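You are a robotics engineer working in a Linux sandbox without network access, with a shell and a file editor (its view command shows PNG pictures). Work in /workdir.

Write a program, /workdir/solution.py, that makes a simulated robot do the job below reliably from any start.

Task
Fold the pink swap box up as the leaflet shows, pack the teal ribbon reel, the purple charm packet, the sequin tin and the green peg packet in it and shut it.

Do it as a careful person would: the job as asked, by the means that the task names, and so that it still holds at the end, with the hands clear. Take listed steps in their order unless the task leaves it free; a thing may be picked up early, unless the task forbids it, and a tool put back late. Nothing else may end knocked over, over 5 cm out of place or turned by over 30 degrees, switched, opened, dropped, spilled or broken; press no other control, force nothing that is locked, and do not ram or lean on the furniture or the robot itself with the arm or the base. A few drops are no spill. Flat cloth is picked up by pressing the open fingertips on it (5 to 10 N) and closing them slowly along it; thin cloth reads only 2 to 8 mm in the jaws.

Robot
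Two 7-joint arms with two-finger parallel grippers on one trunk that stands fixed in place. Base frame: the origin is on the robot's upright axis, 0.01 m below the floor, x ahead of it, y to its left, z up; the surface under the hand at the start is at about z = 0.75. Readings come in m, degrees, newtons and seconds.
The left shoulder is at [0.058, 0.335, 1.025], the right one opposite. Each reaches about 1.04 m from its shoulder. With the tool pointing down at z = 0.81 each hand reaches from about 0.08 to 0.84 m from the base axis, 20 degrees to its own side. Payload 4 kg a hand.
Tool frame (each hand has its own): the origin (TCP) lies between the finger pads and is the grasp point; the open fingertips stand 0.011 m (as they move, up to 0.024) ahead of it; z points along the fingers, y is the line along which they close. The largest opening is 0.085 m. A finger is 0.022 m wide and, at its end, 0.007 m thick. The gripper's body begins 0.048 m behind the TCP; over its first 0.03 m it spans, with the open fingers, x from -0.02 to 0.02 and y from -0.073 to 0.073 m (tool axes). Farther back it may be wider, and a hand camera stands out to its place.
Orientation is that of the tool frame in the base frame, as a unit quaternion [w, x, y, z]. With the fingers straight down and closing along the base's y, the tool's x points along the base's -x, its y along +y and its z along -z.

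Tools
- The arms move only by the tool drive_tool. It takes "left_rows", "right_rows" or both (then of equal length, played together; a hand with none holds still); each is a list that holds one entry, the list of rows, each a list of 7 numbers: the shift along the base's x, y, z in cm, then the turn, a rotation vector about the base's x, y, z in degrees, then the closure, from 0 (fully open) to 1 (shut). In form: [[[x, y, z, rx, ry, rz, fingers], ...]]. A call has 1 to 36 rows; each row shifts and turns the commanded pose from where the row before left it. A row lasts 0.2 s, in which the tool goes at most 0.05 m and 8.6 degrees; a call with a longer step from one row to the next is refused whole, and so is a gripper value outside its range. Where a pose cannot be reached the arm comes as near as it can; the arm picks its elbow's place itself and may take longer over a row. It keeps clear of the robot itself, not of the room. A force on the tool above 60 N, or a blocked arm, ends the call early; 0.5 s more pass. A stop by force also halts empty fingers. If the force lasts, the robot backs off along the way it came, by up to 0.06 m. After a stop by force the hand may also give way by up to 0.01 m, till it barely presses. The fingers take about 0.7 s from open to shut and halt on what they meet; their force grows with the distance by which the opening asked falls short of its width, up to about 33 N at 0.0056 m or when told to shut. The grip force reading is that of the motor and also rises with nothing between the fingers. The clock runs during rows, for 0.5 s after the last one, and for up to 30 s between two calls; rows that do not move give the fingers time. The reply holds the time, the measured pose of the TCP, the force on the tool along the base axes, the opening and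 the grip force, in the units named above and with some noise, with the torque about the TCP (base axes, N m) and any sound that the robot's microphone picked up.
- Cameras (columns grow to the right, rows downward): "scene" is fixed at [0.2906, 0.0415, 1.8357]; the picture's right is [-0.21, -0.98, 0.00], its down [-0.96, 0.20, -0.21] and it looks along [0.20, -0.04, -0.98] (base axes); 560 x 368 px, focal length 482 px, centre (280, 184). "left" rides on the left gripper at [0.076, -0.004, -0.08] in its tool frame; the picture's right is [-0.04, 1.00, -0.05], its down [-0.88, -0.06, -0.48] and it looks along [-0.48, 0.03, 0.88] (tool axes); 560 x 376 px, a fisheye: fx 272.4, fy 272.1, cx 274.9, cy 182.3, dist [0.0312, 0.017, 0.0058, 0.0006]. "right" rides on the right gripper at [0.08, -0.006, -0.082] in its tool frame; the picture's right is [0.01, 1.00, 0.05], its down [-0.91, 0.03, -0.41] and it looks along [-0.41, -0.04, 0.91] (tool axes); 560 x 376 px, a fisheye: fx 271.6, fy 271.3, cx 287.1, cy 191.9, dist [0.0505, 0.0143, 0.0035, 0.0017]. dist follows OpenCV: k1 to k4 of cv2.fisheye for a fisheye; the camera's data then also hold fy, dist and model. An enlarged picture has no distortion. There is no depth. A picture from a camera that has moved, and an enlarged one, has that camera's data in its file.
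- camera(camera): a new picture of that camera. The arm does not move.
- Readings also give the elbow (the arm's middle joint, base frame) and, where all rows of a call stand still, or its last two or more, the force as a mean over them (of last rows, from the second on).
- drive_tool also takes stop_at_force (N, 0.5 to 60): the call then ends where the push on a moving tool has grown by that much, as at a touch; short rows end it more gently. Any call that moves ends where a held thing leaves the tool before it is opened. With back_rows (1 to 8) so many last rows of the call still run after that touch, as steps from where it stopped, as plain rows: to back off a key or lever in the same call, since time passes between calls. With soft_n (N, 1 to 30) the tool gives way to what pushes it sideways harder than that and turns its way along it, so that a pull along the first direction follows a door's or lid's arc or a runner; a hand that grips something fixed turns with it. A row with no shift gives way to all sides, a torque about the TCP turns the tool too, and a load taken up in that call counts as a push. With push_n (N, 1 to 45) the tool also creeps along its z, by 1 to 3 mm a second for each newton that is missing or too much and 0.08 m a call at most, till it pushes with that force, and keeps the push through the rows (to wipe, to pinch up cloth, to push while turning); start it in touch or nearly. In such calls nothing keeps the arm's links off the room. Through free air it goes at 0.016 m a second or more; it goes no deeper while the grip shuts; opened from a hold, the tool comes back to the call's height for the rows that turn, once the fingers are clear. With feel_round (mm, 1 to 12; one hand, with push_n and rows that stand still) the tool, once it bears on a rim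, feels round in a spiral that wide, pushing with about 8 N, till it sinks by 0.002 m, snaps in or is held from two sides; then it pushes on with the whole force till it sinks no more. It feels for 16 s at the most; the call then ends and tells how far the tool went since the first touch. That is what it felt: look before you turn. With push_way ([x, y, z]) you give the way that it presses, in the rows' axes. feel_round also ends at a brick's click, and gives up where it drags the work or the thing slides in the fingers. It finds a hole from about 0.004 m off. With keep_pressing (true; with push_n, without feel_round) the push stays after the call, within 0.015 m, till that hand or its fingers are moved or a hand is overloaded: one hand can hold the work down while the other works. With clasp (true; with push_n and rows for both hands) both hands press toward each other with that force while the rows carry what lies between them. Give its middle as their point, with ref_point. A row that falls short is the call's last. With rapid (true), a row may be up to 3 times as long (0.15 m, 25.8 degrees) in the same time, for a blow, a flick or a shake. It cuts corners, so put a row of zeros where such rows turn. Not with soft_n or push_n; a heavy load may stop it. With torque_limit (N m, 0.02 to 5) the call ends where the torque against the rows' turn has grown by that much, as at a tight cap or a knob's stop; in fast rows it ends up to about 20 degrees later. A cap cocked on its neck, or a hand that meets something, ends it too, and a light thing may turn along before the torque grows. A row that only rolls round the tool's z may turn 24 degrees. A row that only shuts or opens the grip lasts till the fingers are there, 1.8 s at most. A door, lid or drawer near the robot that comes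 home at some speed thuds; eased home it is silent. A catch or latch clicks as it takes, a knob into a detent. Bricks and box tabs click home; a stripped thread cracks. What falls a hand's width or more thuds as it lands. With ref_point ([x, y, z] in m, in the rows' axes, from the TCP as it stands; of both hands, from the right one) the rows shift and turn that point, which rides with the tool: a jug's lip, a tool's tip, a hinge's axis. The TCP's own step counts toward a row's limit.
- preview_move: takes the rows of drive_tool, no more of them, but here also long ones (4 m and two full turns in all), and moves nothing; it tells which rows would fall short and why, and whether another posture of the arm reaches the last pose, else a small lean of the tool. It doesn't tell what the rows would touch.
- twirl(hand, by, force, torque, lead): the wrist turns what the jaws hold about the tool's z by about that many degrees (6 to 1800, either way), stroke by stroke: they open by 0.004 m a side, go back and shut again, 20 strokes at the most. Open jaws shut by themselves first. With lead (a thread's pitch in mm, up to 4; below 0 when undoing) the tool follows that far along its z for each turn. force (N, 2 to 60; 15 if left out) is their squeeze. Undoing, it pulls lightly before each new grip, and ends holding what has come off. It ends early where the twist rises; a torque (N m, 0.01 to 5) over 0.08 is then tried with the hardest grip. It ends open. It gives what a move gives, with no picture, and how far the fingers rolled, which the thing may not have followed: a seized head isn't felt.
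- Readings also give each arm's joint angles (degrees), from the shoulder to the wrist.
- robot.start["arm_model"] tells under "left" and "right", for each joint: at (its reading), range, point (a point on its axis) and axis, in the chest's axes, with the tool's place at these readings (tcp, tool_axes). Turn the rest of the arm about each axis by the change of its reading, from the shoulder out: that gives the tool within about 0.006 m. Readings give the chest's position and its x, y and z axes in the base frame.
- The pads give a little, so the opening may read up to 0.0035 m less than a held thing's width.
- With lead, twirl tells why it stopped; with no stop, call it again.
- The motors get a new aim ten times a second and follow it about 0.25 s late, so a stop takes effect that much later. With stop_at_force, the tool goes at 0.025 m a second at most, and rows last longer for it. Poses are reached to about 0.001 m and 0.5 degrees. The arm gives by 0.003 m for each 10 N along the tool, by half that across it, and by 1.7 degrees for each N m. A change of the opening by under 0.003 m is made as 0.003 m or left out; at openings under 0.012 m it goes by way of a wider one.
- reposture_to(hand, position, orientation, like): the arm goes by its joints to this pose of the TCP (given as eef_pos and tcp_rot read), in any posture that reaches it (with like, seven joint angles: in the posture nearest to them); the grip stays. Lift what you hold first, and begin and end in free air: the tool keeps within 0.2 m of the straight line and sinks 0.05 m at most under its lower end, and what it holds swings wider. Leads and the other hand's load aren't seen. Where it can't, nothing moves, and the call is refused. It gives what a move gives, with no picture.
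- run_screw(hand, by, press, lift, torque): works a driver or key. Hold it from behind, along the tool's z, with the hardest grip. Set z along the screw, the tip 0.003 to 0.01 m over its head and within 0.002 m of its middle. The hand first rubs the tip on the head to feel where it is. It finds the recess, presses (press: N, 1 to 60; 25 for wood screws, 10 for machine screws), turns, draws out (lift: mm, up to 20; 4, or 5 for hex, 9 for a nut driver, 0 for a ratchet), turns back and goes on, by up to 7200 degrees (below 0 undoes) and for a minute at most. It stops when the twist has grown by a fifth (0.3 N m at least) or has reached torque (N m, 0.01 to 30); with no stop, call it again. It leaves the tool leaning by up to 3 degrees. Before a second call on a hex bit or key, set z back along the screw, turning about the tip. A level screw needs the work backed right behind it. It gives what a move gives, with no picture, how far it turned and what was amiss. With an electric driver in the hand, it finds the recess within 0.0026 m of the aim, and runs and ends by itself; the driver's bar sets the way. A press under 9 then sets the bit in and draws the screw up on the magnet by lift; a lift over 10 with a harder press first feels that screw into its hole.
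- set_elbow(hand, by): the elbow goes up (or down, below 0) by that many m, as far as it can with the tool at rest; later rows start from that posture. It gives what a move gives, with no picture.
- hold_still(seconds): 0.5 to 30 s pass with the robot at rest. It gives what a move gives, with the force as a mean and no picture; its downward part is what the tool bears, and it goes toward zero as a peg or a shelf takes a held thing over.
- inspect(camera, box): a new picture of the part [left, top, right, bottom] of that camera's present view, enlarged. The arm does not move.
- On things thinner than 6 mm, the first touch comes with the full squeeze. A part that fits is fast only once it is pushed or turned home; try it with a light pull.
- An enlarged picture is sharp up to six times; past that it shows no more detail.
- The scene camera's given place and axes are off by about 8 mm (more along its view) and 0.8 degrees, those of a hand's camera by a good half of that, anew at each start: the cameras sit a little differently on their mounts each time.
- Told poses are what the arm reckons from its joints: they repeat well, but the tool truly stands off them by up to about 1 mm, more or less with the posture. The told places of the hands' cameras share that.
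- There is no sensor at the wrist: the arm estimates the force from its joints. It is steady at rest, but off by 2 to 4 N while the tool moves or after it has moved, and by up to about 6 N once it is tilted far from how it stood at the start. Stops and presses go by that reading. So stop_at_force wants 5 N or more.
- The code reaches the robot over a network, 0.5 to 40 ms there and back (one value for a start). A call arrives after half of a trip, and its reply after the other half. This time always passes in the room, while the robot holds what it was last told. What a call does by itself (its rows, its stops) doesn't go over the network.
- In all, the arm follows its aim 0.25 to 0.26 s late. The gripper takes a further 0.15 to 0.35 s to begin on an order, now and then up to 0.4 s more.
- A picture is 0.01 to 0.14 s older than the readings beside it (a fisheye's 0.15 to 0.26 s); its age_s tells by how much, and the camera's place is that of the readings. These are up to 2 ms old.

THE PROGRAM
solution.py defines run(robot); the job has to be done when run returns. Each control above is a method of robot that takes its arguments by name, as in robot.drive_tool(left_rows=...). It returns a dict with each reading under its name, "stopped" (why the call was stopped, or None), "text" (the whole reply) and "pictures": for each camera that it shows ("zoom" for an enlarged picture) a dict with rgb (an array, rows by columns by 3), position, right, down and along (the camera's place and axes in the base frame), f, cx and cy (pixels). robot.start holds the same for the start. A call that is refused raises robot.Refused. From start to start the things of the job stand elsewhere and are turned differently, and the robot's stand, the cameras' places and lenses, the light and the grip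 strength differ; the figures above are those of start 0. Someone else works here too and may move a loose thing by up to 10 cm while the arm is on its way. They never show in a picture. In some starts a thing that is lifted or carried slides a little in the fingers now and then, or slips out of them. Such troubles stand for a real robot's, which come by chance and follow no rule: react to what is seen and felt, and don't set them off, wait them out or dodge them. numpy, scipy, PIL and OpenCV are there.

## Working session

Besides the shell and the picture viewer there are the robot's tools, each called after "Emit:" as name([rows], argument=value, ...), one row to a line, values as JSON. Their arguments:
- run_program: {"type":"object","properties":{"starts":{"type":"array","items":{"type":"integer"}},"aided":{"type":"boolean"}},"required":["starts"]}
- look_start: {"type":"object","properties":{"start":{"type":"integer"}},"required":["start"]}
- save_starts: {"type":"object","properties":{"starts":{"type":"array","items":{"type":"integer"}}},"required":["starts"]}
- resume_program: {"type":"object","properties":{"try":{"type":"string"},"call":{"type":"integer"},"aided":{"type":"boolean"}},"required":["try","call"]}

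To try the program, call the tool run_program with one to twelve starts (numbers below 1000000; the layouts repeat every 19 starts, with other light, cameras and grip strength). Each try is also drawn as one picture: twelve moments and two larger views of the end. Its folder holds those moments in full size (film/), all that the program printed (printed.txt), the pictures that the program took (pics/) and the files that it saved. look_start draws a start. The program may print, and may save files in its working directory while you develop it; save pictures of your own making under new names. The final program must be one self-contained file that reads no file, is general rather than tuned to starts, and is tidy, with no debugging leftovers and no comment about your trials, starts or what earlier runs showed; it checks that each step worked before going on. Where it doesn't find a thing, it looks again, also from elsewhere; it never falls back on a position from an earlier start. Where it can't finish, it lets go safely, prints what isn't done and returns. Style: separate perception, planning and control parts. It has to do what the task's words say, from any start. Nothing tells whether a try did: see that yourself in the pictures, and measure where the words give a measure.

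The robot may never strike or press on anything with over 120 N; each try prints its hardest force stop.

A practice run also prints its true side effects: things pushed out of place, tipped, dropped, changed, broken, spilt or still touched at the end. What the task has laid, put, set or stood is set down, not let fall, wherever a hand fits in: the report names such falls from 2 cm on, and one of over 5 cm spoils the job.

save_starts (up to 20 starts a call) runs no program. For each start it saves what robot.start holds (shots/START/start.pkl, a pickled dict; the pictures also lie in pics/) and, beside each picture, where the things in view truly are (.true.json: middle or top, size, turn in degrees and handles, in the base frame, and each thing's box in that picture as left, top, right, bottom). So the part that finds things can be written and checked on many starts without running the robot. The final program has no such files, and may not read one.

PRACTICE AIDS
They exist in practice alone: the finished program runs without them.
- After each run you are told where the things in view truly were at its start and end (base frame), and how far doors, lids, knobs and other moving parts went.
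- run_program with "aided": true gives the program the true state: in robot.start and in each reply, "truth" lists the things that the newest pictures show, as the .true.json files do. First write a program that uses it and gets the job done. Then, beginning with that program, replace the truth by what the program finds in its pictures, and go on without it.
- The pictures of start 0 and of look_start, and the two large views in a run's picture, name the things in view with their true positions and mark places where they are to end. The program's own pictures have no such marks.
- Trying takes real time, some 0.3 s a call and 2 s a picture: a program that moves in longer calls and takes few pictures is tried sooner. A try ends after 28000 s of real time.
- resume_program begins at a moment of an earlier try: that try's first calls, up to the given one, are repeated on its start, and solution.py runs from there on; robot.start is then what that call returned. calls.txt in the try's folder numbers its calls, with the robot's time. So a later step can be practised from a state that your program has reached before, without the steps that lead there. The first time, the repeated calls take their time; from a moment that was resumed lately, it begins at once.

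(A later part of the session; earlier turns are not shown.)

```bash
cd /workdir && cat src/10_model.py src/40_plan.py
```

```text
"""Fold a flat mailer box, pack four small things in it and shut it.

Lengths are in mm and angles in degrees.  The box's frame has its origin under the middle of
the floor, u towards the front wall, v towards the robot and z up.  A hand's position is that
of its shut fingertips.
"""
import itertools
from collections import namedtuple

import cv2
import numpy as np
from scipy import ndimage
from scipy.spatial.transform import Rotation

# ======================================================================================
# Geometry and the model of the box
# ======================================================================================

HANDS = ('left', 'right')
UP = np.array([0.0, 0.0, 1.0])
FRONT, BACK = 1, -1                  # sign of u
NEAR, FAR = 1, -1                    # sign of v
EDGE_NAME = {NEAR: 'near', FAR: 'far'}
SIDES_UP = {'near side': (60, 115), 'far side': (60, 115)}
ROUGH_TABLE_Z = 745.0

CARD, MID = 3.1, 1.6                 # heights of the flat card's upper face and of its creases
HALF_LENGTH, HALF_WIDTH = 86.7, 81.5  # of the floor, between its creases
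WALL, LID, FLAP, WING = 48.0, 163.0, 39.5, 39.5
EAR_U, WING_V = 83.2, 76.9           # creases of the ears and of the wings
INNER_END = 187.0                    # the flat blank's end on the side of the front wall
FLAP_U = -297.5                      # the flap's crease on the flat blank


def cos_sin(angle):
    return np.cos(np.radians(angle)), np.sin(np.radians(angle))


def turn(vector):
    """The matrix of a rotation vector."""
    return cv2.Rodrigues(np.radians(np.asarray(vector, float)))[0]


def wrap(angle):
    return (angle + 180.0) % 360.0 - 180.0


Pose = namedtuple('Pose', 'tip attitude gap')


class Frame:
    """The box's frame.  It is mirrored where the lid lies to the robot's left."""

    def __init__(self, origin, yaw):
        self.origin, self.yaw = np.array(origin, float), wrap(yaw)
        c, s = cos_sin(yaw)
        self.side = 1 if s >= 0 else -1
        self.axes = np.array([[c, s, 0], [-s * self.side, c * self.side, 0], [0, 0, 1]]).T

    def point(self, local):
        return self.origin + np.asarray(local, float) @ self.axes.T

    def local(self, point):
        return (np.asarray(point, float) - self.origin) @ self.axes

    def moved(self, dx=0.0, dy=0.0, dyaw=0.0, dz=0.0):
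        return Frame(self.origin + [dx, dy, dz], self.yaw + dyaw)

    def attitude(self, lean=0.0, towards=0.0, camera=270.0):
        """A hand that points down with its camera at one bearing, then leans to another.

        Bearings are counted from u to v.
        """
        c, s = cos_sin(towards)
        tilt = self.axes @ turn(lean * np.array([-s, c, 0]))
        x, z = tilt @ [*cos_sin(camera), 0], -tilt @ UP
        return np.column_stack([x, np.cross(z, x), z])

    def pose(self, place, lean=0.0, towards=0.0, camera=270.0, gap=0.0):
        return Pose(self.point(place), self.attitude(lean, towards, camera), gap)


Panel = namedtuple('Panel', 'parent crease outward outline')


def make_panels():
    """The flat blank: each panel's parent, a point of its crease, its direction and outline."""
    def both_halves(*half):
        return [*half, *[(u, -v) for u, v in half[::-1]]]

    def strip(parent, u0, u1, v0, v1):
        return parent, (u0, 0), (np.sign(u1 - u0), 0), both_halves((u0, v0), (u1, v1))

    panels = {
        'floor': strip(None, -HALF_LENGTH, HALF_LENGTH, HALF_WIDTH, HALF_WIDTH),
        'front': strip('floor', HALF_LENGTH, 134.6, HALF_WIDTH, HALF_WIDTH),
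        'top': strip('front', 134.6, 141.3, 78.5, 78.5),
        'inner': ('top', (141.3, 0), (1, 0), both_halves(
            (141.3, 78.5), (INNER_END, 75.5), (INNER_END, 63), (190.2, 58), (190.2, 30),
            (INNER_END, 25))),
        'back': strip('floor', -HALF_LENGTH, -134.5, HALF_WIDTH, HALF_WIDTH),
        'lid': strip('back', -134.5, FLAP_U, WING_V, WING_V),
        'flap': strip('lid', FLAP_U, FLAP_U - FLAP, 71, 60),
    }
    for sign, edge in EDGE_NAME.items():
        side = edge + ' side'
        for name, (parent, crease, outward, outline) in {
            side: ('floor', (0, HALF_WIDTH), (0, 1), [
                (-EAR_U, HALF_WIDTH), (EAR_U, HALF_WIDTH), (EAR_U, 130), (-EAR_U, 130)]),
            edge + ' front ear': (side, (EAR_U, 0), (1, 0), [
                (EAR_U, 84), (142.6, 84), (142.6, 118), (124, 128), (EAR_U, 128)]),
            edge + ' back ear': (side, (-EAR_U, 0), (-1, 0), [
                (-EAR_U, 84), (-138.4, 84), (-138.4, 118), (-119, 128), (-EAR_U, 128)]),
            edge + ' wing': ('lid', (0, WING_V), (0, 1), [
                (-141, WING_V), (-144, 88), (-154, 99), (-169, 109), (-184, 116.4), (-275, 116.4),
                (-291.5, WING_V)]),
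        }.items():
            panels[name] = (parent, *[np.multiply(x, (1, sign)) for x in (crease, outward, outline)])
    return {name: Panel(parent, *[np.array(x, float) for x in rest])
            for name, (parent, *rest) in panels.items()}


PANELS = make_panels()
NAMES = list(PANELS)


def branch(name):
    """A panel and all that hangs on it."""
    return [name] + [n for child in NAMES if PANELS[child].parent == name for n in branch(child)]


def sample_borders(spacing=5.0):
    """Points on all panels' borders: panel, place, outward normal and the panel beyond, or -1."""
    outlines = [panel.outline.astype(np.float32) for panel in PANELS.values()]
    rows = []
    for index, outline in enumerate(outlines):
        winding = np.sign(cv2.contourArea(outline, oriented=True))
        for a, b in zip(outline, np.roll(outline, -1, 0)):
            length = np.linalg.norm(b - a)
            normal = winding * np.array([b[1] - a[1], a[0] - b[0]]) / length
            count = int(length / spacing)
            for k in range(count):
                place = a + (b - a) * (k + 0.5) / count
                probe = tuple(map(float, place + 0.5 * normal))
                beyond = [i for i, other in enumerate(outlines)
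                          if cv2.pointPolygonTest(other, probe, False) > 0]
                rows.append((index, (*place, MID), (*normal, 0), beyond[0] if beyond else -1))
    return [np.array(column) for column in zip(*rows)]


BORDER_PANEL, BORDER_PLACE, BORDER_NORMAL, BORDER_BEYOND = sample_borders()
HULLS = [cv2.convexHull(panel.outline.astype(np.float32))[:, 0] for panel in PANELS.values()]


class Box:
    """A state of the box: its frame and the angle by which each panel is folded."""

    def __init__(self, frame, angles=None):
        self.frame, self.angles = frame, {**dict.fromkeys(NAMES, 0.0), **(angles or {})}
        poses = {None: (frame.axes, frame.origin)}
        for name, panel in PANELS.items():
            axes, origin = poses[panel.parent]
            fold = turn(self.angles[name] * np.array([panel.outward[1], -panel.outward[0], 0]))
            pivot = np.array([*panel.crease, MID])
            poses[name] = axes @ fold, origin + axes @ (pivot - fold @ pivot)
        self.axes, self.origins = (np.array([poses[name][k] for name in NAMES]) for k in (0, 1))

    def folded(self, angles):
        return Box(self.frame, {**self.angles, **angles})

    def point(self, name, flat):
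        """Where points of the flat blank that belong to that panel are now."""
        index, flat = NAMES.index(name), np.asarray(flat, float)
        return self.origins[index] + flat @ self.axes[index, :, :2].T + MID * self.axes[index, :, 2]

    def outlines(self):
        return [self.point(name, panel.outline) for name, panel in PANELS.items()]

    def standing_points(self):
        """The points of the panels' borders that are off the table."""
        points = self.origins[BORDER_PANEL] + np.einsum(
            'nij,nj->ni', self.axes[BORDER_PANEL], BORDER_PLACE)
        return points[points[:, 2] > self.frame.origin[2] + 10]

    def hides(self, points, eye, owners):
        """Which points are hidden from the eye by a panel other than their own."""
        hidden = np.zeros(len(points), bool)
        for index, hull in enumerate(HULLS):
            start = (points - self.origins[index]) @ self.axes[index] - MID * UP
            end = (eye - self.origins[index]) @ self.axes[index] - MID * UP
            crossing = (start[:, 2] * np.sign(end[2]) < -0.5) & (owners != index)
            start = start[crossing]
            hit = (start + (end - start) * (start[:, 2:] / (start[:, 2:] - end[2])))[:, None, :2]
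            sides, offsets = np.roll(hull, -1, 0) - hull, hit - hull
            hidden[crossing] |= np.all(
                sides[:, 0] * offsets[..., 1] > sides[:, 1] * offsets[..., 0], axis=1)
        return hidden


# ======================================================================================
# Planning
# ======================================================================================

BASE = Frame((0, 0, 0), 0)           # the robot's own frame, for bearings counted from x to y
SHOULDER = {'left': np.array([58, 335, 1025]), 'right': np.array([58, -335, 1025])}
OUTWARD = {'left': 1, 'right': -1}
WRIST, WRIST_REACH = 334.0, 670.0    # behind the fingertips; from the shoulder, with a margin
GRIP_HEIGHT, GRIP_LEAN = 8.0, 10.0
SLOTS = {'teal ribbon reel': (-34, -41), 'sequin tin': (-34, 41),
         'purple charm packet': (32, -35), 'green peg packet': (32, 34)}
Grasp = namedtuple('Grasp', 'hand bearing lean width')


def rectangle(frame, u0, u1, v0, v1):
    return frame.point([(u0, v0, 0), (u1, v0, 0), (u1, v1, 0), (u0, v1, 0)])


def work_frame(table, frame):
    """Where both hands reach all of the box and the table still bears it."""
    for x in range(430, 700, 5):
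        work = Frame((x, 40 * frame.side, frame.origin[2]), 90 * frame.side)
        if np.all(table.depth(work.point([(-235, 0, 0), (0, 0, 0), (190, 0, 0)])) > (50, 70, 40)):
            break
    return work


def slide_frames(start, end):
    shift, angle = end.origin - start.origin, wrap(end.yaw - start.yaw)
    return [start.moved(*(t * shift[:2]), t * angle) for t in np.linspace(0, 1, 13)]


def work_zone(frame, work):
    """Polygons that the blank and the low hands sweep over."""
    return [rectangle(work, -400, 255, -170, 170), rectangle(frame, -70, 20, 0, 175),
            *[rectangle(f, -340, 190, -130, 130) for f in slide_frames(frame, work)]]


def zone_distance(zone, place):
    point = (float(place[0]), float(place[1]))
    return min(-cv2.pointPolygonTest(np.float32(polygon[:, :2]), point, True) for polygon in zone)


def parking_spot(table, zone, hand, others):
    """A bare spot near that hand, clear of the work, of the table's edges and of other items."""
    grid, points = table.grid, table.grid.points
    room = np.min([
        grid.step * ndimage.distance_transform_edt(np.pad(table.bare, 1))[1:-1, 1:-1] - 60,
        grid.step * ndimage.distance_transform_edt(1 - grid.fill(zone)) - 80,
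        table.depth(points) - 80,
        *[np.linalg.norm(points - other.place, axis=-1) - 120 for other in others]], axis=0)
    way = np.linalg.norm(points[..., :2] - (460, 450 * OUTWARD[hand]), axis=-1)
    return points[np.unravel_index(np.argmin(way - 10 * np.minimum(room, 0)), grid.shape)]


def grasp_pose(grasp, place, height, gap):
    return BASE.pose(place + height * UP, grasp.lean, grasp.bearing + 180, grasp.bearing, gap)


def plan_grasp(item, others, box):
    """A grasp in reach and clear of other things: upright and across the width, if it can be."""
    walls = box.standing_points()
    hand = 'left' if item.place[1] > 0 else 'right'
    ahead = np.degrees(np.arctan2(*(item.place - SHOULDER[hand])[1::-1]))
    if KINDS[item.name].round:
        ways = [(roll, ROUND_WIDTH) for roll in range(-90, 91, 15)]
    else:
        ways = [(wrap(item.yaw - ahead + 90 * k), (item.width, item.length)[k % 2]) for k in range(4)]

    def cost(grasp):
        tip, attitude, _ = grasp_pose(grasp, item.place, 80, 0)
        stretch = np.linalg.norm(tip - WRIST * attitude[:, 2] - SHOULDER[hand]) - WRIST_REACH
        fingers = [item.place + sign * (grasp.width / 2 + 20) * attitude[:, 1] for sign in (1, -1)]
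        room = min([np.linalg.norm(f - o.place) - 32 for f in fingers for o in others]
                   + [np.linalg.norm((walls - f)[:, :2], axis=1).min(initial=99) for f in fingers])
        return (20 * max(stretch, 0) + 20 * max(20 - room, 0) + 10 * grasp.lean
                + 6 * grasp.width + abs(grasp.bearing - ahead))
    return min((Grasp(hand, ahead + roll, lean, width)
                for roll, width in ways for lean in (GRIP_LEAN, 20, 30)), key=cost)


class Hinge(namedtuple('Hinge', 'name u v bearing width')):
    """A point on a crease that lies on the table, as the centre of a shut hand's strokes."""

    @property
    def outward(self):
        return np.array([*cos_sin(self.bearing), 0])

    def pose(self, frame, beyond, angle, rise=0.0, push=0.0):
        """The fingers' face `beyond` the edge of the panel when that stands at this angle."""
        face = (11.0 if self.bearing % 180 else 6.5) - push
        out, up = (self.width + beyond) * np.array(cos_sin(angle))
        return frame.pose((self.u, self.v, MID + up + rise) + (face + out) * self.outward,
                          2.5, self.bearing)

    def edge_height(self, box):
        edge = (self.u, self.v) + self.width * self.outward[:2]
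        return box.frame.local(box.point(self.name, edge))[2]


def side_hinge(sign, u):
    return Hinge(EDGE_NAME[sign] + ' side', u, sign * HALF_WIDTH, 90 * sign, WALL)


def wing_hinge(sign, u):
    return Hinge(EDGE_NAME[sign] + ' wing', u, sign * WING_V, 90 * sign, WING - 1)


FRONT_END = Hinge('inner', 137, 0, 0, INNER_END - 137)
BACK_END = Hinge('flap', FLAP_U, 0, 180, FLAP)


def ear_pose(frame, end, sign, angle, stand_off=14.5):
    """The finger against the outer face of an ear; `end` is the sign of its u."""
    c, s = cos_sin(angle)
    return frame.pose((end * (EAR_U + 36 * c + stand_off * s), sign * (85 - 36 * s + stand_off * c), 15))


def jaw_pose(frame, u, z, lean, gap, finger):
    """Open jaws, leaning to u, with the tip of one finger (the sign of its side) at (u, z)."""
    c, s = cos_sin(lean)
    out, back = -finger * gap / 2, np.interp(gap, [0, 25, 51, 70, 85], [0, 1, 3.5, 8, 13])
    return frame.pose((u + out * c - back * s, 0, z - out * s - back * c), lean, gap=gap)


def scoop_pose(frame, radius, angle):
    """The lower jaw under the inner wall, placed about the front wall's crease."""
    c, s = cos_sin(angle)
    return jaw_pose(frame, 85.5 + radius * c, MID + radius * s, 42, 36, 1)


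def flap_pose(frame, swing, bend, depth, pull=0.0, gap=0.0):
    """Jaws on the flap, `depth` from its crease, with back wall and lid swung up in one line."""
    place = np.array([-HALF_LENGTH, 0, MID])
    for length, angle in ((WALL + LID + pull, swing), (depth, swing + bend)):
        c, s = cos_sin(angle)
        place += (-length * c, 0, length * s)
    return frame.pose(place, swing + bend - 90, gap=gap)


def palm_pose(frame, lean):
    """The fingers' backs on the lid's crease, so that they roll the lid over as they lean."""
    c, s = cos_sin(lean)
    return frame.pose((-88.2 - 10 * c - 18 * s, 0, 50 + 10 * s - 18 * c), lean)
```

```bash
cd /workdir && cat src/50_control.py src/60_skills.py
```

```text
# ======================================================================================
# Control
# ======================================================================================

class Failure(Exception):
    """A step could not be done."""


class Arms:
    """Moves the hands by poses of their fingertips and keeps track of what was commanded."""

    TIP = 24.0                       # of the shut fingers, ahead of the TCP
    OPEN = 85.0

    def __init__(self, robot):
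        self.robot, self.reading = robot, robot.start
        self.aim = {hand: self.measured(hand) for hand in HANDS}

    def measured(self, hand):
        attitude = Rotation.from_quat(np.roll(self.reading[hand + '_tcp_rot'], -1)).as_matrix()
        tip = 1000 * np.array(self.reading[hand + '_eef_pos']) + self.TIP * attitude[:, 2]
        return Pose(tip, attitude, 1000 * self.reading[hand + '_finger_gap'])

    def force(self, hand):
        return np.array(self.reading.get(hand + '_mean force', self.reading[hand + '_contact_force']))

    def grip_force(self, hand):
        return self.reading[hand + '_grasp_force']

    def adopt(self, hand):
        """Takes the measured pose as the commanded one."""
        self.aim[hand] = self.measured(hand)._replace(gap=self.aim[hand].gap)

    def rows(self, hands, goals, step):
        """Rows that take these hands to their goals together."""
        changes = {}
        for hand in hands:
            start, goal = self.aim[hand], goals.get(hand, self.aim[hand])
            angles = np.degrees(Rotation.from_matrix(goal.attitude @ start.attitude.T).as_rotvec())
            changes[hand], self.aim[hand] = (start, goal.tip - start.tip, angles), goal
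        count = int(np.ceil(max(max(np.linalg.norm(shift) / step, np.linalg.norm(angles) / 8, 1)
                                for _, shift, angles in changes.values())))
        rows = {}
        for hand, (start, shift, angles) in changes.items():
            track = [t * shift - self.TIP * turn(t * angles) @ start.attitude[:, 2]
                     for t in np.linspace(0, 1, count + 1)]
            closure = float(np.clip(1 - self.aim[hand].gap / self.OPEN, 0, 1))
            rows[hand] = [[*map(float, move / 10), *map(float, angles / count), closure]
                          for move in np.diff(track, axis=0)]
        return rows

    def move(self, way, step=35, still=0, **options):
        """Goes through a list of {hand: pose}, by `step` mm a row.  False if it fell short."""
        hands = [hand for hand in HANDS if any(hand in goals for goals in way)]
        legs = [self.rows(hands, goals, step) for goals in [*way, *[{}] * still]]
        rows = {hand: [row for leg in legs for row in leg[hand]] for hand in hands}
        for first in range(0, len(rows[hands[0]]), 36):
            self.reading = self.robot.drive_tool(
                **{hand + '_rows': [rows[hand][first:first + 36]] for hand in hands}, **options)
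            if self.reading['stopped'] or 'out of reach' in self.reading['text']:
                for hand in HANDS if self.reading['stopped'] else hands:
                    self.adopt(hand)
                return False
        return True

    def follow(self, hand, poses, step=35, still=0, **options):
        return self.move([{hand: pose} for pose in poses], step, still, **options)

    def shift(self, hand, offset, step=35, still=0, **options):
        aim = self.aim[hand]
        return self.follow(hand, [aim._replace(tip=aim.tip + offset)], step, still, **options)

    def set_gap(self, hand, gap):
        self.follow(hand, [self.aim[hand]._replace(gap=gap)], still=3)

    def settle(self, hand, pose):
        """In free air: makes up for whatever the hand is short of this pose."""
        for _ in range(3):
            tip, attitude, _ = self.measured(hand)
            if np.linalg.norm(tip - pose.tip) < 2.0 and np.linalg.norm(attitude - pose.attitude) < 0.04:
                return True
            if np.linalg.norm(self.force(hand)) < 12:
                self.adopt(hand)
                self.follow(hand, [pose], 15, still=1)
        return False

    def travel(self, hand, pose, level):
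        """Up to that level, across, and down to a pose in free air."""
        start, over = (p._replace(tip=np.array([*p.tip[:2], max(level, p.tip[2])]))
                       for p in (self.aim[hand], pose))
        self.follow(hand, [start, over], still=1)
        return self.settle(hand, over) and (level <= pose.tip[2] or self.follow(hand, [pose], 12))

    def reposture(self, hand, pose, joints):
        """Goes to the pose with the elbow back in its best place."""
        self.reading = self.robot.reposture_to(
            hand=hand, position=((pose.tip - self.TIP * pose.attitude[:, 2]) / 1000).tolist(),
            orientation=np.roll(Rotation.from_matrix(pose.attitude).as_quat(), 1).tolist(),
            like=joints)
        self.adopt(hand)

    def wait(self, seconds):
        self.reading = self.robot.hold_still(seconds=seconds)

    def heard(self, sound):
        return sum(line.count(sound) for line in self.reading['text'].splitlines() if 'heard' in line)


class Worker:
    """What the robot knows of the scene, and the skills that the steps are made of."""

    def __init__(self, robot):
        self.arms = Arms(robot)
        self.box = self.table = self.work = None
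        self.mounts, self.standards, self.items = {}, {}, {}

    @property
    def frame(self):
        return self.box.frame

    def hand_at(self, end):
        """The hand on the side of the box's FRONT or BACK."""
        return HANDS[end * self.frame.side < 0]

    def others(self, name):
        return [item for item in self.items.values() if item.name != name]

    def travel(self, hand, pose, height=70):
        return self.arms.travel(hand, pose, self.frame.origin[2] + height)

    def stroke(self, hand, points, lean, step, **options):
        """Moves the shut hand through (u, z) points in the box's middle plane."""
        poses = [self.frame.pose((u, 0, z), lean) for u, z in points]
        return self.arms.follow(hand, poses, step, **options)

    def rest(self, *hands):
        for hand in hands or HANDS:
            home = BASE.pose((440, 370 * OUTWARD[hand], self.frame.origin[2] + 230), camera=0)
            self.travel(hand, home, 230)
            self.arms.reposture(hand, home, [0, 15, 0, 95, 0, 70, 0])

    # ---- looking

    def view(self, hand):
        picture = self.arms.robot.camera(camera=hand)['pictures'][hand]
        return View(hand, picture, self.mounts.get(hand))

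    def overviews(self):
        """Pairs of pictures of the whole table, each pair from other places."""
        arms = self.arms
        for x, y in ((420, 300), (500, 200), (360, 420)):
            level = max(1130, *[aim.tip[2] for aim in arms.aim.values()])
            for place in (None, (x, y)):
                arms.move([{hand: Pose(np.array([*(aim.tip[:2] if place is None else (x, y * OUTWARD[hand])), level]),
                                       aim.attitude, 0) for hand, aim in arms.aim.items()}])
            for hand in HANDS:
                arms.reposture(hand, BASE.pose((x, y * OUTWARD[hand], 1150), 30, 180, 0),
                               [0, 0, 0, 80, 0, 70, 0])
            yield [self.view(hand) for hand in HANDS]

    def look(self, end, u, ranges=None):
        """The hand at that end looks from above `u` and measures the box's place and angles."""
        hand = self.hand_at(end)
        for further, height in ((0, 150), (40, 220), (90, 180)):
            vantage = self.frame.pose((u + end * further, 15, height), 25, 90 - 45 * end)
            self.travel(hand, vantage, 115)
            box, fit = track_box([self.view(hand)], self.box, ranges or {})
            if fit > 0.3:
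                self.box = box
                return box.angles
        raise Failure('the box cannot be made out')

    def note_items(self, views, names, grid):
        """Looks for these items on the grid and returns the names of those not found."""
        found = {name: find_item(views, self.standards, name, grid) for name in names}
        self.items.update({name: item for name, item in found.items() if item})
        return [name for name in names if not found[name]]

    def search(self, names, first_views=()):
        """Looks for these items all over the table."""
        grid = Grid((580, 0, self.frame.origin[2]), 350, 720, 2.5)
        for views in itertools.chain(first_views, self.overviews()):
            names = self.note_items(views, names, grid)
            if not names:
                return
        raise Failure('not found: ' + ', '.join(names))

    # ---- working the card

    def feel_surface(self, hand, place):
        """The height of what lies under that place."""
        arms = self.arms
        self.travel(hand, BASE.pose(place + 25 * UP, camera=0))
        for _ in range(4):
            arms.shift(hand, -35 * UP, 4, stop_at_force=7)
            arms.shift(hand, -4 * UP, still=2)
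            if arms.measured(hand).tip[2] - arms.aim[hand].tip[2] > 2:
                return arms.measured(hand).tip[2]
        raise Failure('the table was not felt')

    def pin(self, end, u, lean=38, aside=0, check=True):
        """The hand at that end holds the card down at `u`, leaning out of the other's way."""
        arms, hand = self.arms, self.hand_at(end)
        towards = 90 - end * (90 - aside)
        for _ in range(3):
            high, low, pressed = (self.frame.pose((u, 0, z), lean, towards) for z in (60, 14, -12))
            self.travel(hand, high)
            landed = arms.follow(hand, [low], 5, stop_at_force=12) and arms.follow(hand, [pressed], 4, 2)
            if landed:               # give way sideways, so that the card does not creep
                arms.shift(hand, arms.force(hand) * (0.55, 0.55, 0), still=2)
                if not check:
                    return
            self.look(-end, u - 165 * end)
            if landed and np.linalg.norm(self.frame.local(arms.measured(hand).tip) - (u, 0, 7)) < 15:
                return
            self.unpin(end)
        raise Failure('the card could not be held down')

    def unpin(self, end):
        hand = self.hand_at(end)
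        self.arms.shift(hand, 28 * UP, 7)
        self.arms.shift(hand, 55 * UP, 20)

    def lift_edge(self, end, hinge, ranges):
        """Pushes on the edge of a flat panel and lifts it by friction, till a finger fits under."""
        arms, hand = self.arms, self.hand_at(end)
        for push in (18, 22, 26, 26):
            frame = self.frame
            self.travel(hand, hinge.pose(frame, 6, 0, 8))
            unloaded = arms.force(hand)
            arms.follow(hand, [hinge.pose(frame, 6, 0, -3), hinge.pose(frame, 0, 0, -3),
                               hinge.pose(frame, -12, 0, -4.5)], 3, 2)
            felt = (arms.force(hand) - unloaded) @ frame.axes @ hinge.outward
            depth = 12 + np.clip((push - felt) / 1.1, 0, 12)
            arms.follow(hand, [hinge.pose(frame, -depth, 0, -4.5)], 3, 1)
            arms.follow(hand, [hinge.pose(frame, 0, a, -1, np.interp(a, (12, 56), (depth, 7)))
                               for a in range(0, 57, 4)], 4)
            arms.follow(hand, [hinge.pose(frame, 9, 46), hinge.pose(frame, 15, 28)], 8)
            self.look(end, hinge.u + end * (140 if hinge.bearing % 180 else 10), ranges)
            if hinge.edge_height(self.box) > 11:
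                return
        raise Failure(f'the {hinge.name} did not come up')

    def fold_up(self, end, hinge, sweep, ranges):
        """Sweeps a lifted panel far over and holds it there, so that it springs back to upright."""
        arms, hand = self.arms, self.hand_at(end)
        for _ in range(3):
            frame = self.frame
            self.travel(hand, hinge.pose(frame, 5, 0, 1))
            arms.follow(hand, [hinge.pose(frame, -8, 0)]
                        + [hinge.pose(frame, -11, a) for a in np.linspace(10, sweep, 17)], 7)
            arms.wait(10)
            arms.follow(hand, [hinge.pose(frame, -11, a) for a in np.linspace(sweep, 50, 7)], 12)
            angle = self.look(end, hinge.u + end * 120, ranges)[hinge.name]
            if angle > 83:
                return
            sweep = min(sweep + 92 - angle, 174)
        if angle < 76:
            raise Failure(f'the {hinge.name} does not stay up')

    def fold_ear(self, end, sign, sweep):
        arms, hand = self.arms, self.hand_at(end)
        self.travel(hand, ear_pose(self.frame, end, sign, -35, 30))
        arms.follow(hand, [ear_pose(self.frame, end, sign, a) for a in np.linspace(-35, sweep, 19)], 8, 5)
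        arms.follow(hand, [ear_pose(self.frame, end, sign, a) for a in np.linspace(sweep, 55, 8)], 12)

    # ---- handling the items

    def holds(self, hand):
        return self.arms.measured(hand).gap > max(self.arms.aim[hand].gap + 0.5, 15)

    def squeeze(self, hand, width):
        """Shuts the jaws little by little, no further than it takes to hold the item."""
        for gap in np.arange(width - 3, width - 16, -3.5):
            self.arms.set_gap(hand, gap)
            if self.holds(hand) and self.arms.grip_force(hand) > 12:
                return True
        return False

    def sight(self, grasp, item):
        """Finds the item anew: from just above it, from further off, or anywhere on the table."""
        grid = Grid(item.place, 160, 160, 1.5)
        for back, height in ((0, 60), (90, 150)):
            place = item.place - back * np.array([*cos_sin(grasp.bearing), 0])
            self.travel(grasp.hand, grasp_pose(grasp, place, height, Arms.OPEN))
            if not self.note_items([self.view(grasp.hand)], [item.name], grid):
                return
        self.search([item.name])
        self.rest()

    def pick(self, name):
        """Takes hold of the item and returns the grasp."""
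        arms = self.arms
        for _ in range(6):
            expected = self.items[name]
            approach = plan_grasp(expected, self.others(name), self.box)
            self.sight(approach, expected)
            item = self.items[name]
            grasp = plan_grasp(item, self.others(name), self.box)
            if grasp.hand != approach.hand:
                self.rest(approach.hand)
            if np.linalg.norm(item.place - expected.place) > 15:
                continue
            above, around = (grasp_pose(grasp, item.place, z, min(grasp.width + 22, Arms.OPEN))
                             for z in (28, GRIP_HEIGHT))
            self.travel(grasp.hand, above, 60)
            if arms.follow(grasp.hand, [around], 5, stop_at_force=10) and self.squeeze(grasp.hand, grasp.width):
                return grasp
            arms.set_gap(grasp.hand, above.gap)
            arms.follow(grasp.hand, [above], 10)
        raise Failure(f'the {name} could not be picked up')

    def put_down(self, name, hand, pose):
        """Carries the held item to that pose and lets go.  False if it did not get there."""
        arms = self.arms
        pose = pose._replace(gap=arms.aim[hand].gap)
        height = 66 if len(self.box.standing_points()) else 40
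        start, above = (p._replace(tip=np.array([*p.tip[:2], self.frame.origin[2] + height]))
                        for p in (arms.aim[hand], pose))
        arms.follow(hand, [start], 12)
        arrived = False
        if self.holds(hand) and arms.follow(hand, [above], 30, 1) and self.holds(hand):
            arms.follow(hand, [pose._replace(tip=pose.tip - 1.5 * UP)], 5, stop_at_force=8)
            arrived = self.holds(hand) and arms.measured(hand).tip[2] < pose.tip[2] + 7
        place = np.array([*arms.measured(hand).tip[:2], self.frame.origin[2]])
        self.items[name] = self.items[name]._replace(
            place=place, yaw=np.degrees(np.arctan2(*arms.aim[hand].attitude[1::-1, 0])))
        arms.set_gap(hand, arms.measured(hand).gap + 8)
        arms.shift(hand, (above.tip[2] - arms.aim[hand].tip[2]) * UP, 12)
        return arrived

    def park(self, name, grasp, zone):
        spot = parking_spot(self.table, zone, grasp.hand, self.others(name))
        lengthwise = not KINDS[name].round and grasp.width == self.items[name].length
        bearing = 45 * OUTWARD[grasp.hand] * lengthwise
        self.put_down(name, grasp.hand, grasp_pose(grasp._replace(bearing=bearing), spot, GRIP_HEIGHT, 0))
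```

```bash
cd /workdir && cat src/70_job.py; cat dev/debug.py
```

```text
# ======================================================================================
# The job
# ======================================================================================

class Job(Worker):
    """The steps, in the leaflet's order."""

    def survey(self):
        for views in self.overviews():
            self.box, self.mounts, fit = calibrate(views, find_blank(views, ROUGH_TABLE_Z), 10)
            if fit < 0.25:
                continue
            middle, close_views = self.frame.point((-70, 0, 0)), []
            for hand, sign in OUTWARD.items():
                for height, camera in ((220, 0), (160, -95 * sign)):
                    place = np.minimum(middle, (520, np.inf, np.inf)) + (-40, 70 * sign, height)
                    self.travel(hand, BASE.pose(place, 10, 180, camera))
                    close_views.append(self.view(hand))
                if hand == HANDS[-1]:
                    error = self.feel_surface(hand, middle) - CARD - middle[2]
                self.rest(hand)
            self.box, self.mounts, fit = calibrate(views + close_views, Box(self.frame.moved(dz=error)), 0.01)
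            if fit > 0.35:
                break
        else:
            raise Failure('the flat box was not found')
        self.standards = {view.camera: card_colour(view, self.box) for view in views}
        self.table = Table(views, self.box)
        self.work = work_frame(self.table, self.frame)
        self.search(list(KINDS), [views])

    def make_room(self):
        zone = work_zone(self.frame, self.work)
        for _ in range(10):
            item = min(self.items.values(), key=lambda item: zone_distance(zone, item.place))
            if zone_distance(zone, item.place) > 45:
                return
            grasp = self.pick(item.name)
            self.park(item.name, grasp, zone)
            self.rest(grasp.hand)
        raise Failure('items stay in the way')

    def raise_side(self, sign, end):
        edge = EDGE_NAME[sign]
        self.pin(-end, -15 * end, aside=15 * (self.frame.origin[0] > 590))
        self.lift_edge(end, side_hinge(sign, 0), {edge + ' side': (0, 70)})
        self.fold_up(end, side_hinge(sign, 25 * end), 160, {
            edge + ' side': (10, 120), edge + ' front ear': (-60, 20), edge + ' back ear': (-60, 20)})

    def raise_near_side(self):
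        self.raise_side(NEAR, BACK)
        self.unpin(FRONT)
        self.rest(self.hand_at(FRONT))

    def slide_to_work_place(self):
        """Draws the blank into place by its raised side."""
        arms, hand = self.arms, self.hand_at(BACK)
        for _ in range(3):
            self.look(BACK, -60)
            if (np.linalg.norm(self.work.origin - self.frame.origin) < 20
                    and abs(wrap(self.work.yaw - self.frame.yaw)) < 5):
                return self.rest(hand)
            place = self.frame.local(self.box.point('near side', (0, 105)))
            frames = slide_frames(self.frame, self.work)
            way = [frame.pose(place, camera=0) for frame in frames]
            self.travel(hand, Pose(way[0].tip + 35 * UP, way[0].attitude, 40))
            if arms.shift(hand, -35 * UP, 5, stop_at_force=12):
                arms.set_gap(hand, 0)
                if arms.measured(hand).gap > 1.5:
                    arms.follow(hand, way, 15, 1)
                    reached = np.argmin([np.linalg.norm(pose.tip - arms.aim[hand].tip) for pose in way])
                    self.box = Box(frames[reached], self.box.angles)
                arms.set_gap(hand, 40)
        raise Failure('the blank could not be drawn into place')

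    def raise_far_side(self):
        self.raise_side(FAR, FRONT)

    def fold_ears(self):
        for end, word, sweep, least in ((FRONT, 'front', 145, 62), (BACK, 'back', 158, 68)):
            if end == BACK:
                self.unpin(BACK)
                self.rest()
                self.pin(FRONT, 20)
            ears = {f'{edge} {word} ear': sign for sign, edge in EDGE_NAME.items()}
            for _ in range(3):
                for name, sign in ears.items():
                    if self.box.angles[name] < least:
                        self.fold_ear(end, sign, sweep)
                angles = self.look(end, 150 * end, {**SIDES_UP, **dict.fromkeys(ears, (-40, 110))})
                if all(angles[name] >= least for name in ears):
                    break
            else:
                raise Failure(f'the {word} ears do not stay in')
        self.unpin(FRONT)
        self.rest()

    def raise_front_wall(self):
        arms, hand = self.arms, self.hand_at(FRONT)
        self.pin(BACK, -25, 30)
        self.lift_edge(FRONT, FRONT_END, {'inner': (0, 70)})
        frame = self.frame
        self.travel(hand, scoop_pose(frame, 118, 6))
        arms.follow(hand, [scoop_pose(frame, 107, 1.8), scoop_pose(frame, 86.5, 2.2)], 5)
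        arms.follow(hand, [scoop_pose(frame, np.interp(a, (3, 50), (86, 72)), a) for a in range(5, 96, 5)], 8, 5)
        arms.follow(hand, [*[scoop_pose(frame, 72, a) for a in (80, 65, 50)], scoop_pose(frame, 110, 35)], 12)
        if self.look(FRONT, 170, {'front': (0, 90), 'inner': (0, 70)})['front'] < 25:
            raise Failure('the front wall did not come up')

    def fold_wall_top(self):
        hand = self.hand_at(FRONT)
        self.travel(hand, self.frame.pose((185, 0, 50), 15))
        self.stroke(hand, [(140, 46), (115, 60), (95, 65), (80, 63)], 15, 5)
        self.stroke(hand, [(75, 57), (72, 52), (64, 50), (63, 43), (63, 37)], 0, 5)
        self.stroke(hand, [(66, 53), (77, 55), (77, 33)], 0, 5)
        self.stroke(hand, [(77, 58), (95, 66), (115, 62), (160, 55)], 0, 10)
        self.box = self.box.folded({'top': 45})
        self.look(FRONT, 170, {'front': (20, 90), 'inner': (-20, 90)})

    def tuck_inner_wall(self):
        arms, hand, frame = self.arms, self.hand_at(FRONT), self.frame

        def jaws(*rows):
            for row in rows:
                arms.follow(hand, [jaw_pose(frame, *row, BACK)], 6, 1)

        self.travel(hand, jaw_pose(frame, 140, 66, 25, 42, BACK))
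        arms.follow(hand, [jaw_pose(frame, *row, 42, BACK)
                           for row in ((100, 68, 25), (70, 64, 20), (53, 50, 15), (48, 33, 5))], 6)
        jaws((53, 24, 0, 36), (60, 19, 0, 29), (66, 15, 0, 23), (71, 12, 0, 18), (75, 14, 0, 14), (79, 18, 0, 7))
        for _ in range(4):
            if arms.measured(hand).gap < 12:
                break
            jaws((79, 10, 0, 7), (79, 20, 0, 7))
        jaws((75, 17, 0, 17), (70, 17, 0, 27))
        arms.shift(hand, 50 * UP, 15)
        arms.set_gap(hand, 0)
        self.stroke(hand, [(81, 55), (81, 41)], 0, 4, still=2)
        self.stroke(hand, [(81, 70)], 0, 10)
        self.box = self.box.folded({'front': 90, 'top': 90, 'inner': 90, 'near front ear': 90, 'far front ear': 90})
        if self.look(FRONT, 150, {**SIDES_UP, 'front': (40, 100)})['front'] < 80:
            raise Failure('the inner wall is not locked')
        self.unpin(BACK)
        self.rest()

    def swing_lid(self, bend, depth, seconds, back_to):
        """Pinches the flap, swings back wall and lid upright under a light pull, and lowers them."""
        arms, hand, frame = self.arms, self.hand_at(BACK), self.frame
        arms.set_gap(hand, 0)

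        def taut(swing, bend):
            stretch = arms.measured(hand).tip - flap_pose(frame, swing, bend, depth).tip
            return 4 + (stretch @ frame.axes)[::2] @ cos_sin(180 - swing)

        arms.follow(hand, [flap_pose(frame, 0, bend, depth, 7)], 4, 2)
        pull = taut(0, bend)
        way = [(swing, np.interp(swing, (30, 90), (bend, 20))) for swing in range(0, 94, 3)]
        arms.follow(hand, [flap_pose(frame, *angles, depth, pull) for angles in way], 12)
        arms.wait(seconds)
        held = arms.measured(hand).gap > 1.5
        arms.follow(hand, [flap_pose(frame, *angles, depth, pull - 2)
                           for angles in way[::-1] if angles[0] >= back_to], 12)
        return held

    def raise_back_wall(self):
        arms, hand = self.arms, self.hand_at(BACK)
        self.pin(FRONT, -30, 30)
        self.lift_edge(BACK, BACK_END, {'flap': (0, 70)})
        frame = self.frame
        self.travel(hand, jaw_pose(frame, -352, 14, -42, 36, BACK))
        arms.follow(hand, [jaw_pose(frame, u, 5, -42, 36, BACK) for u in (-344, -324)], 5)
        self.swing_lid(48, 20, 1, 0)

    def fold_flap_and_wings(self):
        arms, hand, frame = self.arms, self.hand_at(BACK), self.frame
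        self.unpin(FRONT)
        self.pin(FRONT, -190, 33, check=False)
        arms.set_gap(hand, 30)
        arms.follow(hand, [flap_pose(frame, 0, 48, 60, gap=30)], 12)
        self.look(BACK, -350, {'flap': (10, 100)})
        frame = self.frame
        self.travel(hand, BACK_END.pose(frame, 8, 20))
        arms.follow(hand, [BACK_END.pose(frame, -10, a) for a in np.linspace(25, 115, 10)], 8, 5)
        arms.follow(hand, [BACK_END.pose(frame, -10, a) for a in np.linspace(115, 30, 5)], 12)
        self.look(BACK, -350, {'flap': (10, 100)})
        for sign, edge in EDGE_NAME.items():
            self.lift_edge(BACK, wing_hinge(sign, -212), {edge + ' wing': (0, 70)})
            self.fold_up(BACK, wing_hinge(sign, -235), 163, {edge + ' wing': (10, 120)})
        self.unpin(FRONT)
        self.rest()

    def is_packed(self, name):
        return np.all(abs(self.frame.local(self.items[name].place)[:2]) < 50)

    def pack(self):
        for _ in range(12):
            missing = [name for name in SLOTS if not self.is_packed(name)]
            if not missing:
                return
            name = missing[0]
            self.look(FRONT, 60)
            self.rest(self.hand_at(FRONT))
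            grasp = self.pick(name)
            if grasp.lean == GRIP_LEAN and (KINDS[name].round or grasp.width == self.items[name].width):
                pose = self.frame.pose((*SLOTS[name], CARD + GRIP_HEIGHT), GRIP_LEAN, 90)
                self.put_down(name, grasp.hand, pose)
                self.sight(grasp._replace(bearing=0), self.items[name])
            else:
                self.park(name, grasp, work_zone(self.frame, self.work))
            self.rest(grasp.hand)
        raise Failure('not packed: ' + ', '.join(missing))

    def stand_lid_up(self):
        arms, hand = self.arms, self.hand_at(BACK)
        self.pin(FRONT, -30, 30)
        bend = self.look(BACK, -300, {'back': (0, 20), 'lid': (-10, 20), 'flap': (30, 110)})['flap']
        frame = self.frame
        self.travel(hand, flap_pose(frame, 0, bend, 70, gap=40), 90)
        arms.follow(hand, [flap_pose(frame, 0, bend, 14, gap=40)], 10)
        self.swing_lid(bend, 14, 10, 48)
        arms.set_gap(hand, 30)
        arms.shift(hand, -45 * arms.aim[hand].attitude[:, 2], 15)
        self.travel(hand, frame.pose((-340, 0, 100), -52), 240)
        self.unpin(FRONT)
        self.box = self.box.folded({'back': 35, 'lid': 5})
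        angles = self.look(FRONT, 60, {'back': (0, 70), 'lid': (-5, 50), 'flap': (20, 110)})
        if angles['back'] + angles['lid'] < 25:
            raise Failure('the lid does not stand')

    def shut_lid(self):
        arms, frame, front, back = self.arms, self.frame, self.hand_at(FRONT), self.hand_at(BACK)
        self.travel(front, frame.pose((104, 0, 36), 45))
        self.stroke(front, [(92, 34)], 45, 5)
        self.stroke(back, [(-330, 20), (-145, 12)], -52, 15)
        self.stroke(back, [(-128, 15), (-118, 24), (-106, 31), (-95, 33), (-87, 33)], -52, 6)
        arms.follow(back, [palm_pose(frame, lean) for lean in (-30, -15, 0, 10, 20)], 6)
        self.stroke(front, [(135, 36)], 45, 15)
        arms.follow(back, [palm_pose(frame, lean) for lean in (30, 38)], 6)
        self.stroke(front, [(170, 80)], 60, 15, still=2)
        self.box = self.box.folded({'back': 90, 'lid': 74, 'near back ear': 90, 'far back ear': 90})
        self.box, fit = track_box([self.view(front)], self.box, {'lid': (50, 90), 'flap': (30, 110)})
        z = self.frame.local(self.box.point('flap', (FLAP_U - FLAP, 0)))[2]
        self.stroke(front, [(135, z), (112, z - 2)], 70, 15)
        self.stroke(front, [(u, max(62, z - drop)) for u, drop in ((100, 2), (95, 3), (88, 5), (82, 7), (76, 8))], 70, 5)
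        arms.move([{back: palm_pose(frame, lean), front: self.frame.pose((u, 0, 61), 70)}
                   for lean, u in ((42, 77), (45, 82))], 6)
        self.stroke(front, [(110, 64), (140, 64)], 70, 10)
        self.stroke(front, [(120, 105), (66, 105)], 60, 15)
        self.stroke(front, [(66, 48)], 60, 5, still=3)
        arms.shift(back, frame.axes @ (-30, 0, 30))
        self.stroke(front, [(66, 90)], 60, 10)
        self.rest()
        self.box = self.box.folded({'lid': 90, 'flap': 90})
        self.look(FRONT, 170, {'lid': (50, 96)})


STEPS = (
    ('find the things', Job.survey),
    ('make room', Job.make_room),
    ('fold the near side up', Job.raise_near_side),
    ('draw the blank into reach', Job.slide_to_work_place),
    ('fold the far side up', Job.raise_far_side),
    ('fold the ears in', Job.fold_ears),
    ('fold the front wall up', Job.raise_front_wall),
    ('fold the wall top over', Job.fold_wall_top),
    ('lock the inner wall', Job.tuck_inner_wall),
    ('fold the back wall up', Job.raise_back_wall),
    ('fold the flap and the wings in', Job.fold_flap_and_wings),
    ('pack the box', Job.pack),
    ('stand the lid up', Job.stand_lid_up),
    ('shut the lid', Job.shut_lid),
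)


def run(robot):
    job = Job(robot)
    for index, (_, step) in enumerate(STEPS):
        try:
            step(job)
        except (Failure, robot.Refused) as reason:
            print(f'Stopped: {reason}. Not done: ' + '; '.join(name for name, _ in STEPS[index:]))
            return

# ---------------- dev only ----------------
import pickle,base64,json,sys,traceback
TN={'front wall':'front','wall top':'top','inner wall':'inner','back wall':'back','lid':'lid','lid flap':'flap'}
def short(n): return n if ' ' not in n else ''.join(w[0] for w in n.split()).upper()
class Proxy:
    def __init__(s,r): s.r=r; s.start=r.start; s.Refused=r.Refused; s.n=N0; s.T={}; s.job=None; s.old={}; s.take(r.start); s.looks=[]; s.pics=0
    def take(s,r):
        s.T.update({t['name'].replace('pink swap box ',''):t for t in r.get('truth') or []})
    def angles(s):
        b=s.T.get('pink swap box')
        if not b: return {}
        side=Frame((0,0,0),b['yaw']-90).side; o={}
        for n,t in s.T.items():
            if 'now' in t: o[TN.get(n) or n.replace('lid ','').replace('right','near' if side>0 else 'far').replace('left','far' if side>0 else 'near')]=t['now']
        return o
    def err(s,F):
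        b=s.T.get('pink swap box')
        if not b: return ''
        d=F.local(np.array(b['centre'])*1000-[0,0,1.5]); return '[%d %d %d y%d%s]'%(*d.round(),round(wrap(b['yaw']-90-F.yaw)),' t%s'%b['tilt'] if b.get('tilt') else '')
    def __getattr__(s,name):
        def f(**k):
            s.n+=1; r=getattr(s.r,name)(**k); s.take(r)
            if name=='camera': s.pics+=1; return r
            for l in r['text'].split('\n'):
                if not l.startswith(('left_','right_','time_s','chest','left joints','right joints','stops so far','head pan')) and 'as was asked' not in l and 'cx and cy' not in l and l and l!='taken': print('   >',l[:170])
            J=s.job; A=J.arms; A.reading=r
            fr=[f for f in traceback.extract_stack()[:-1] if hasattr(Job,f.name) and f.name not in('travel','stroke')]
            a={n:round(v) for n,v in s.angles().items()}; ch=' '.join(f'{short(n)}={v}' for n,v in a.items() if abs(v-s.old.get(n,0))>1)
            s.old.update({n:v for n,v in a.items() if abs(v-s.old.get(n,0))>1})
            F=J.frame if J.box else BASE; g=lambda v:','.join('%d'%round(x) for x in v)
            hs=[h for h in HANDS if h+'_rows' in k or k.get('hand')==h]
            print(s.n,fr[-1].name[:9] if fr else '',' '.join(f"{h[0]} {g(F.local(A.measured(h).tip))} e {g((A.measured(h).tip-A.aim[h].tip)@F.axes)} F {g(A.force(h)@F.axes)}"+(' g%.1f/%.0f'%(A.measured(h).gap,A.grip_force(h)) if A.measured(h).gap>1 else '') for h in hs),'STOP' if r.get('stopped') else '',s.err(F),ch)
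            return r
        return f
_track=track_box
def track_box(views,box,ranges):
    b,fit=_track(views,box,ranges); a=PX.angles()
    print(PX.n,'LOOK fit %.2f'%fit,PX.err(b.frame),'moved %.0f'%np.linalg.norm(b.frame.origin-box.frame.origin),' '.join('%s %.0f/%s'%(short(n),b.angles[n],'%.0f'%a[n] if n in a else '') for n in ranges))
    PX.looks.append(dict(n=PX.n,pic=PX.pics,cams=[v.camera for v in views],mounts=PX.job.mounts,prior=(box.frame.origin,box.frame.yaw,box.angles),ranges=ranges,truth=a,tb=PX.T.get('pink swap box'),res=(b.frame.origin,b.frame.yaw,b.angles),fit=fit))
    pickle.dump(PX.looks,open('looks.pkl','wb'))
    return b,fit
_fi=find_item
def find_item(views,standards,name,grid):
    it=_fi(views,standards,name,grid); t=PX.T.get(name)
    print(PX.n,'ITEM',name,None if it is None else '%s q%.2f %.0fx%.0f yaw %.0f'%(it.place[:2].round(),it.quality,it.length,it.width,it.yaw%180),t and (t['centre'],t['size'],t['yaw']%180,t['tilt']))
    return it
_cal=calibrate
def calibrate(*a):
    r=_cal(*a); print(PX.n,'CAL %.2f'%r[2],PX.err(r[0].frame),r[0].frame.origin.round(1)); return r
def freeze(x):
    if isinstance(x,tuple) and hasattr(x,'_fields'): return ('@nt',type(x).__name__,[freeze(v) for v in x])
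    if isinstance(x,dict): return {k:freeze(v) for k,v in x.items()}
    if isinstance(x,Grid): return ('@grid',(x.points[0,0]+x.points[-1,-1])/2,*(x.points[-1,-1]-x.points[0,0])[:2]/2+.01,x.step)
    if isinstance(x,(Frame,Box,Table)): return ('@ob',type(x).__name__,freeze(x.__dict__))
    return x
def thaw(x):
    if isinstance(x,dict): return {k:thaw(v) for k,v in x.items()}
    if isinstance(x,tuple) and x and isinstance(x[0],str):
        if x[0]=='@nt': return globals()[x[1]](*map(thaw,x[2]))
        if x[0]=='@grid': return Grid(*x[1:])
        if x[0]=='@ob': o=object.__new__(globals()[x[1]]); o.__dict__.update(thaw(x[2])); return o
    return x
def run(robot):
    global PX
    PX=Proxy(robot); job=PX.job=Job(PX); saved={}; on=not RESUME
    if RESUME:
        d=thaw(pickle.loads(zlib.decompress(base64.b64decode(RESUME)))); job.arms.aim=d.pop('aim'); job.__dict__.update(d)
    for name,step in STEPS:
        on=on or step.__name__==FIRST
        if not on: continue
        if step.__name__==UNTIL: break
        saved[step.__name__]=(PX.n,base64.b64encode(zlib.compress(pickle.dumps(freeze({**{k:v for k,v in job.__dict__.items() if k!='arms'},'aim':job.arms.aim})))).decode())
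        json.dump(saved,open('states.json','w'))
        print('==',step.__name__,PX.n,'t',job.arms.reading['time_s'])
        try: step(job)
        except (Failure,robot.Refused) as e: print('FAIL',step.__name__,e); break
    print('END',' '.join('%s=%.0f'%(short(n),v) for n,v in PX.angles().items()))
    print('\n'*2500)
```

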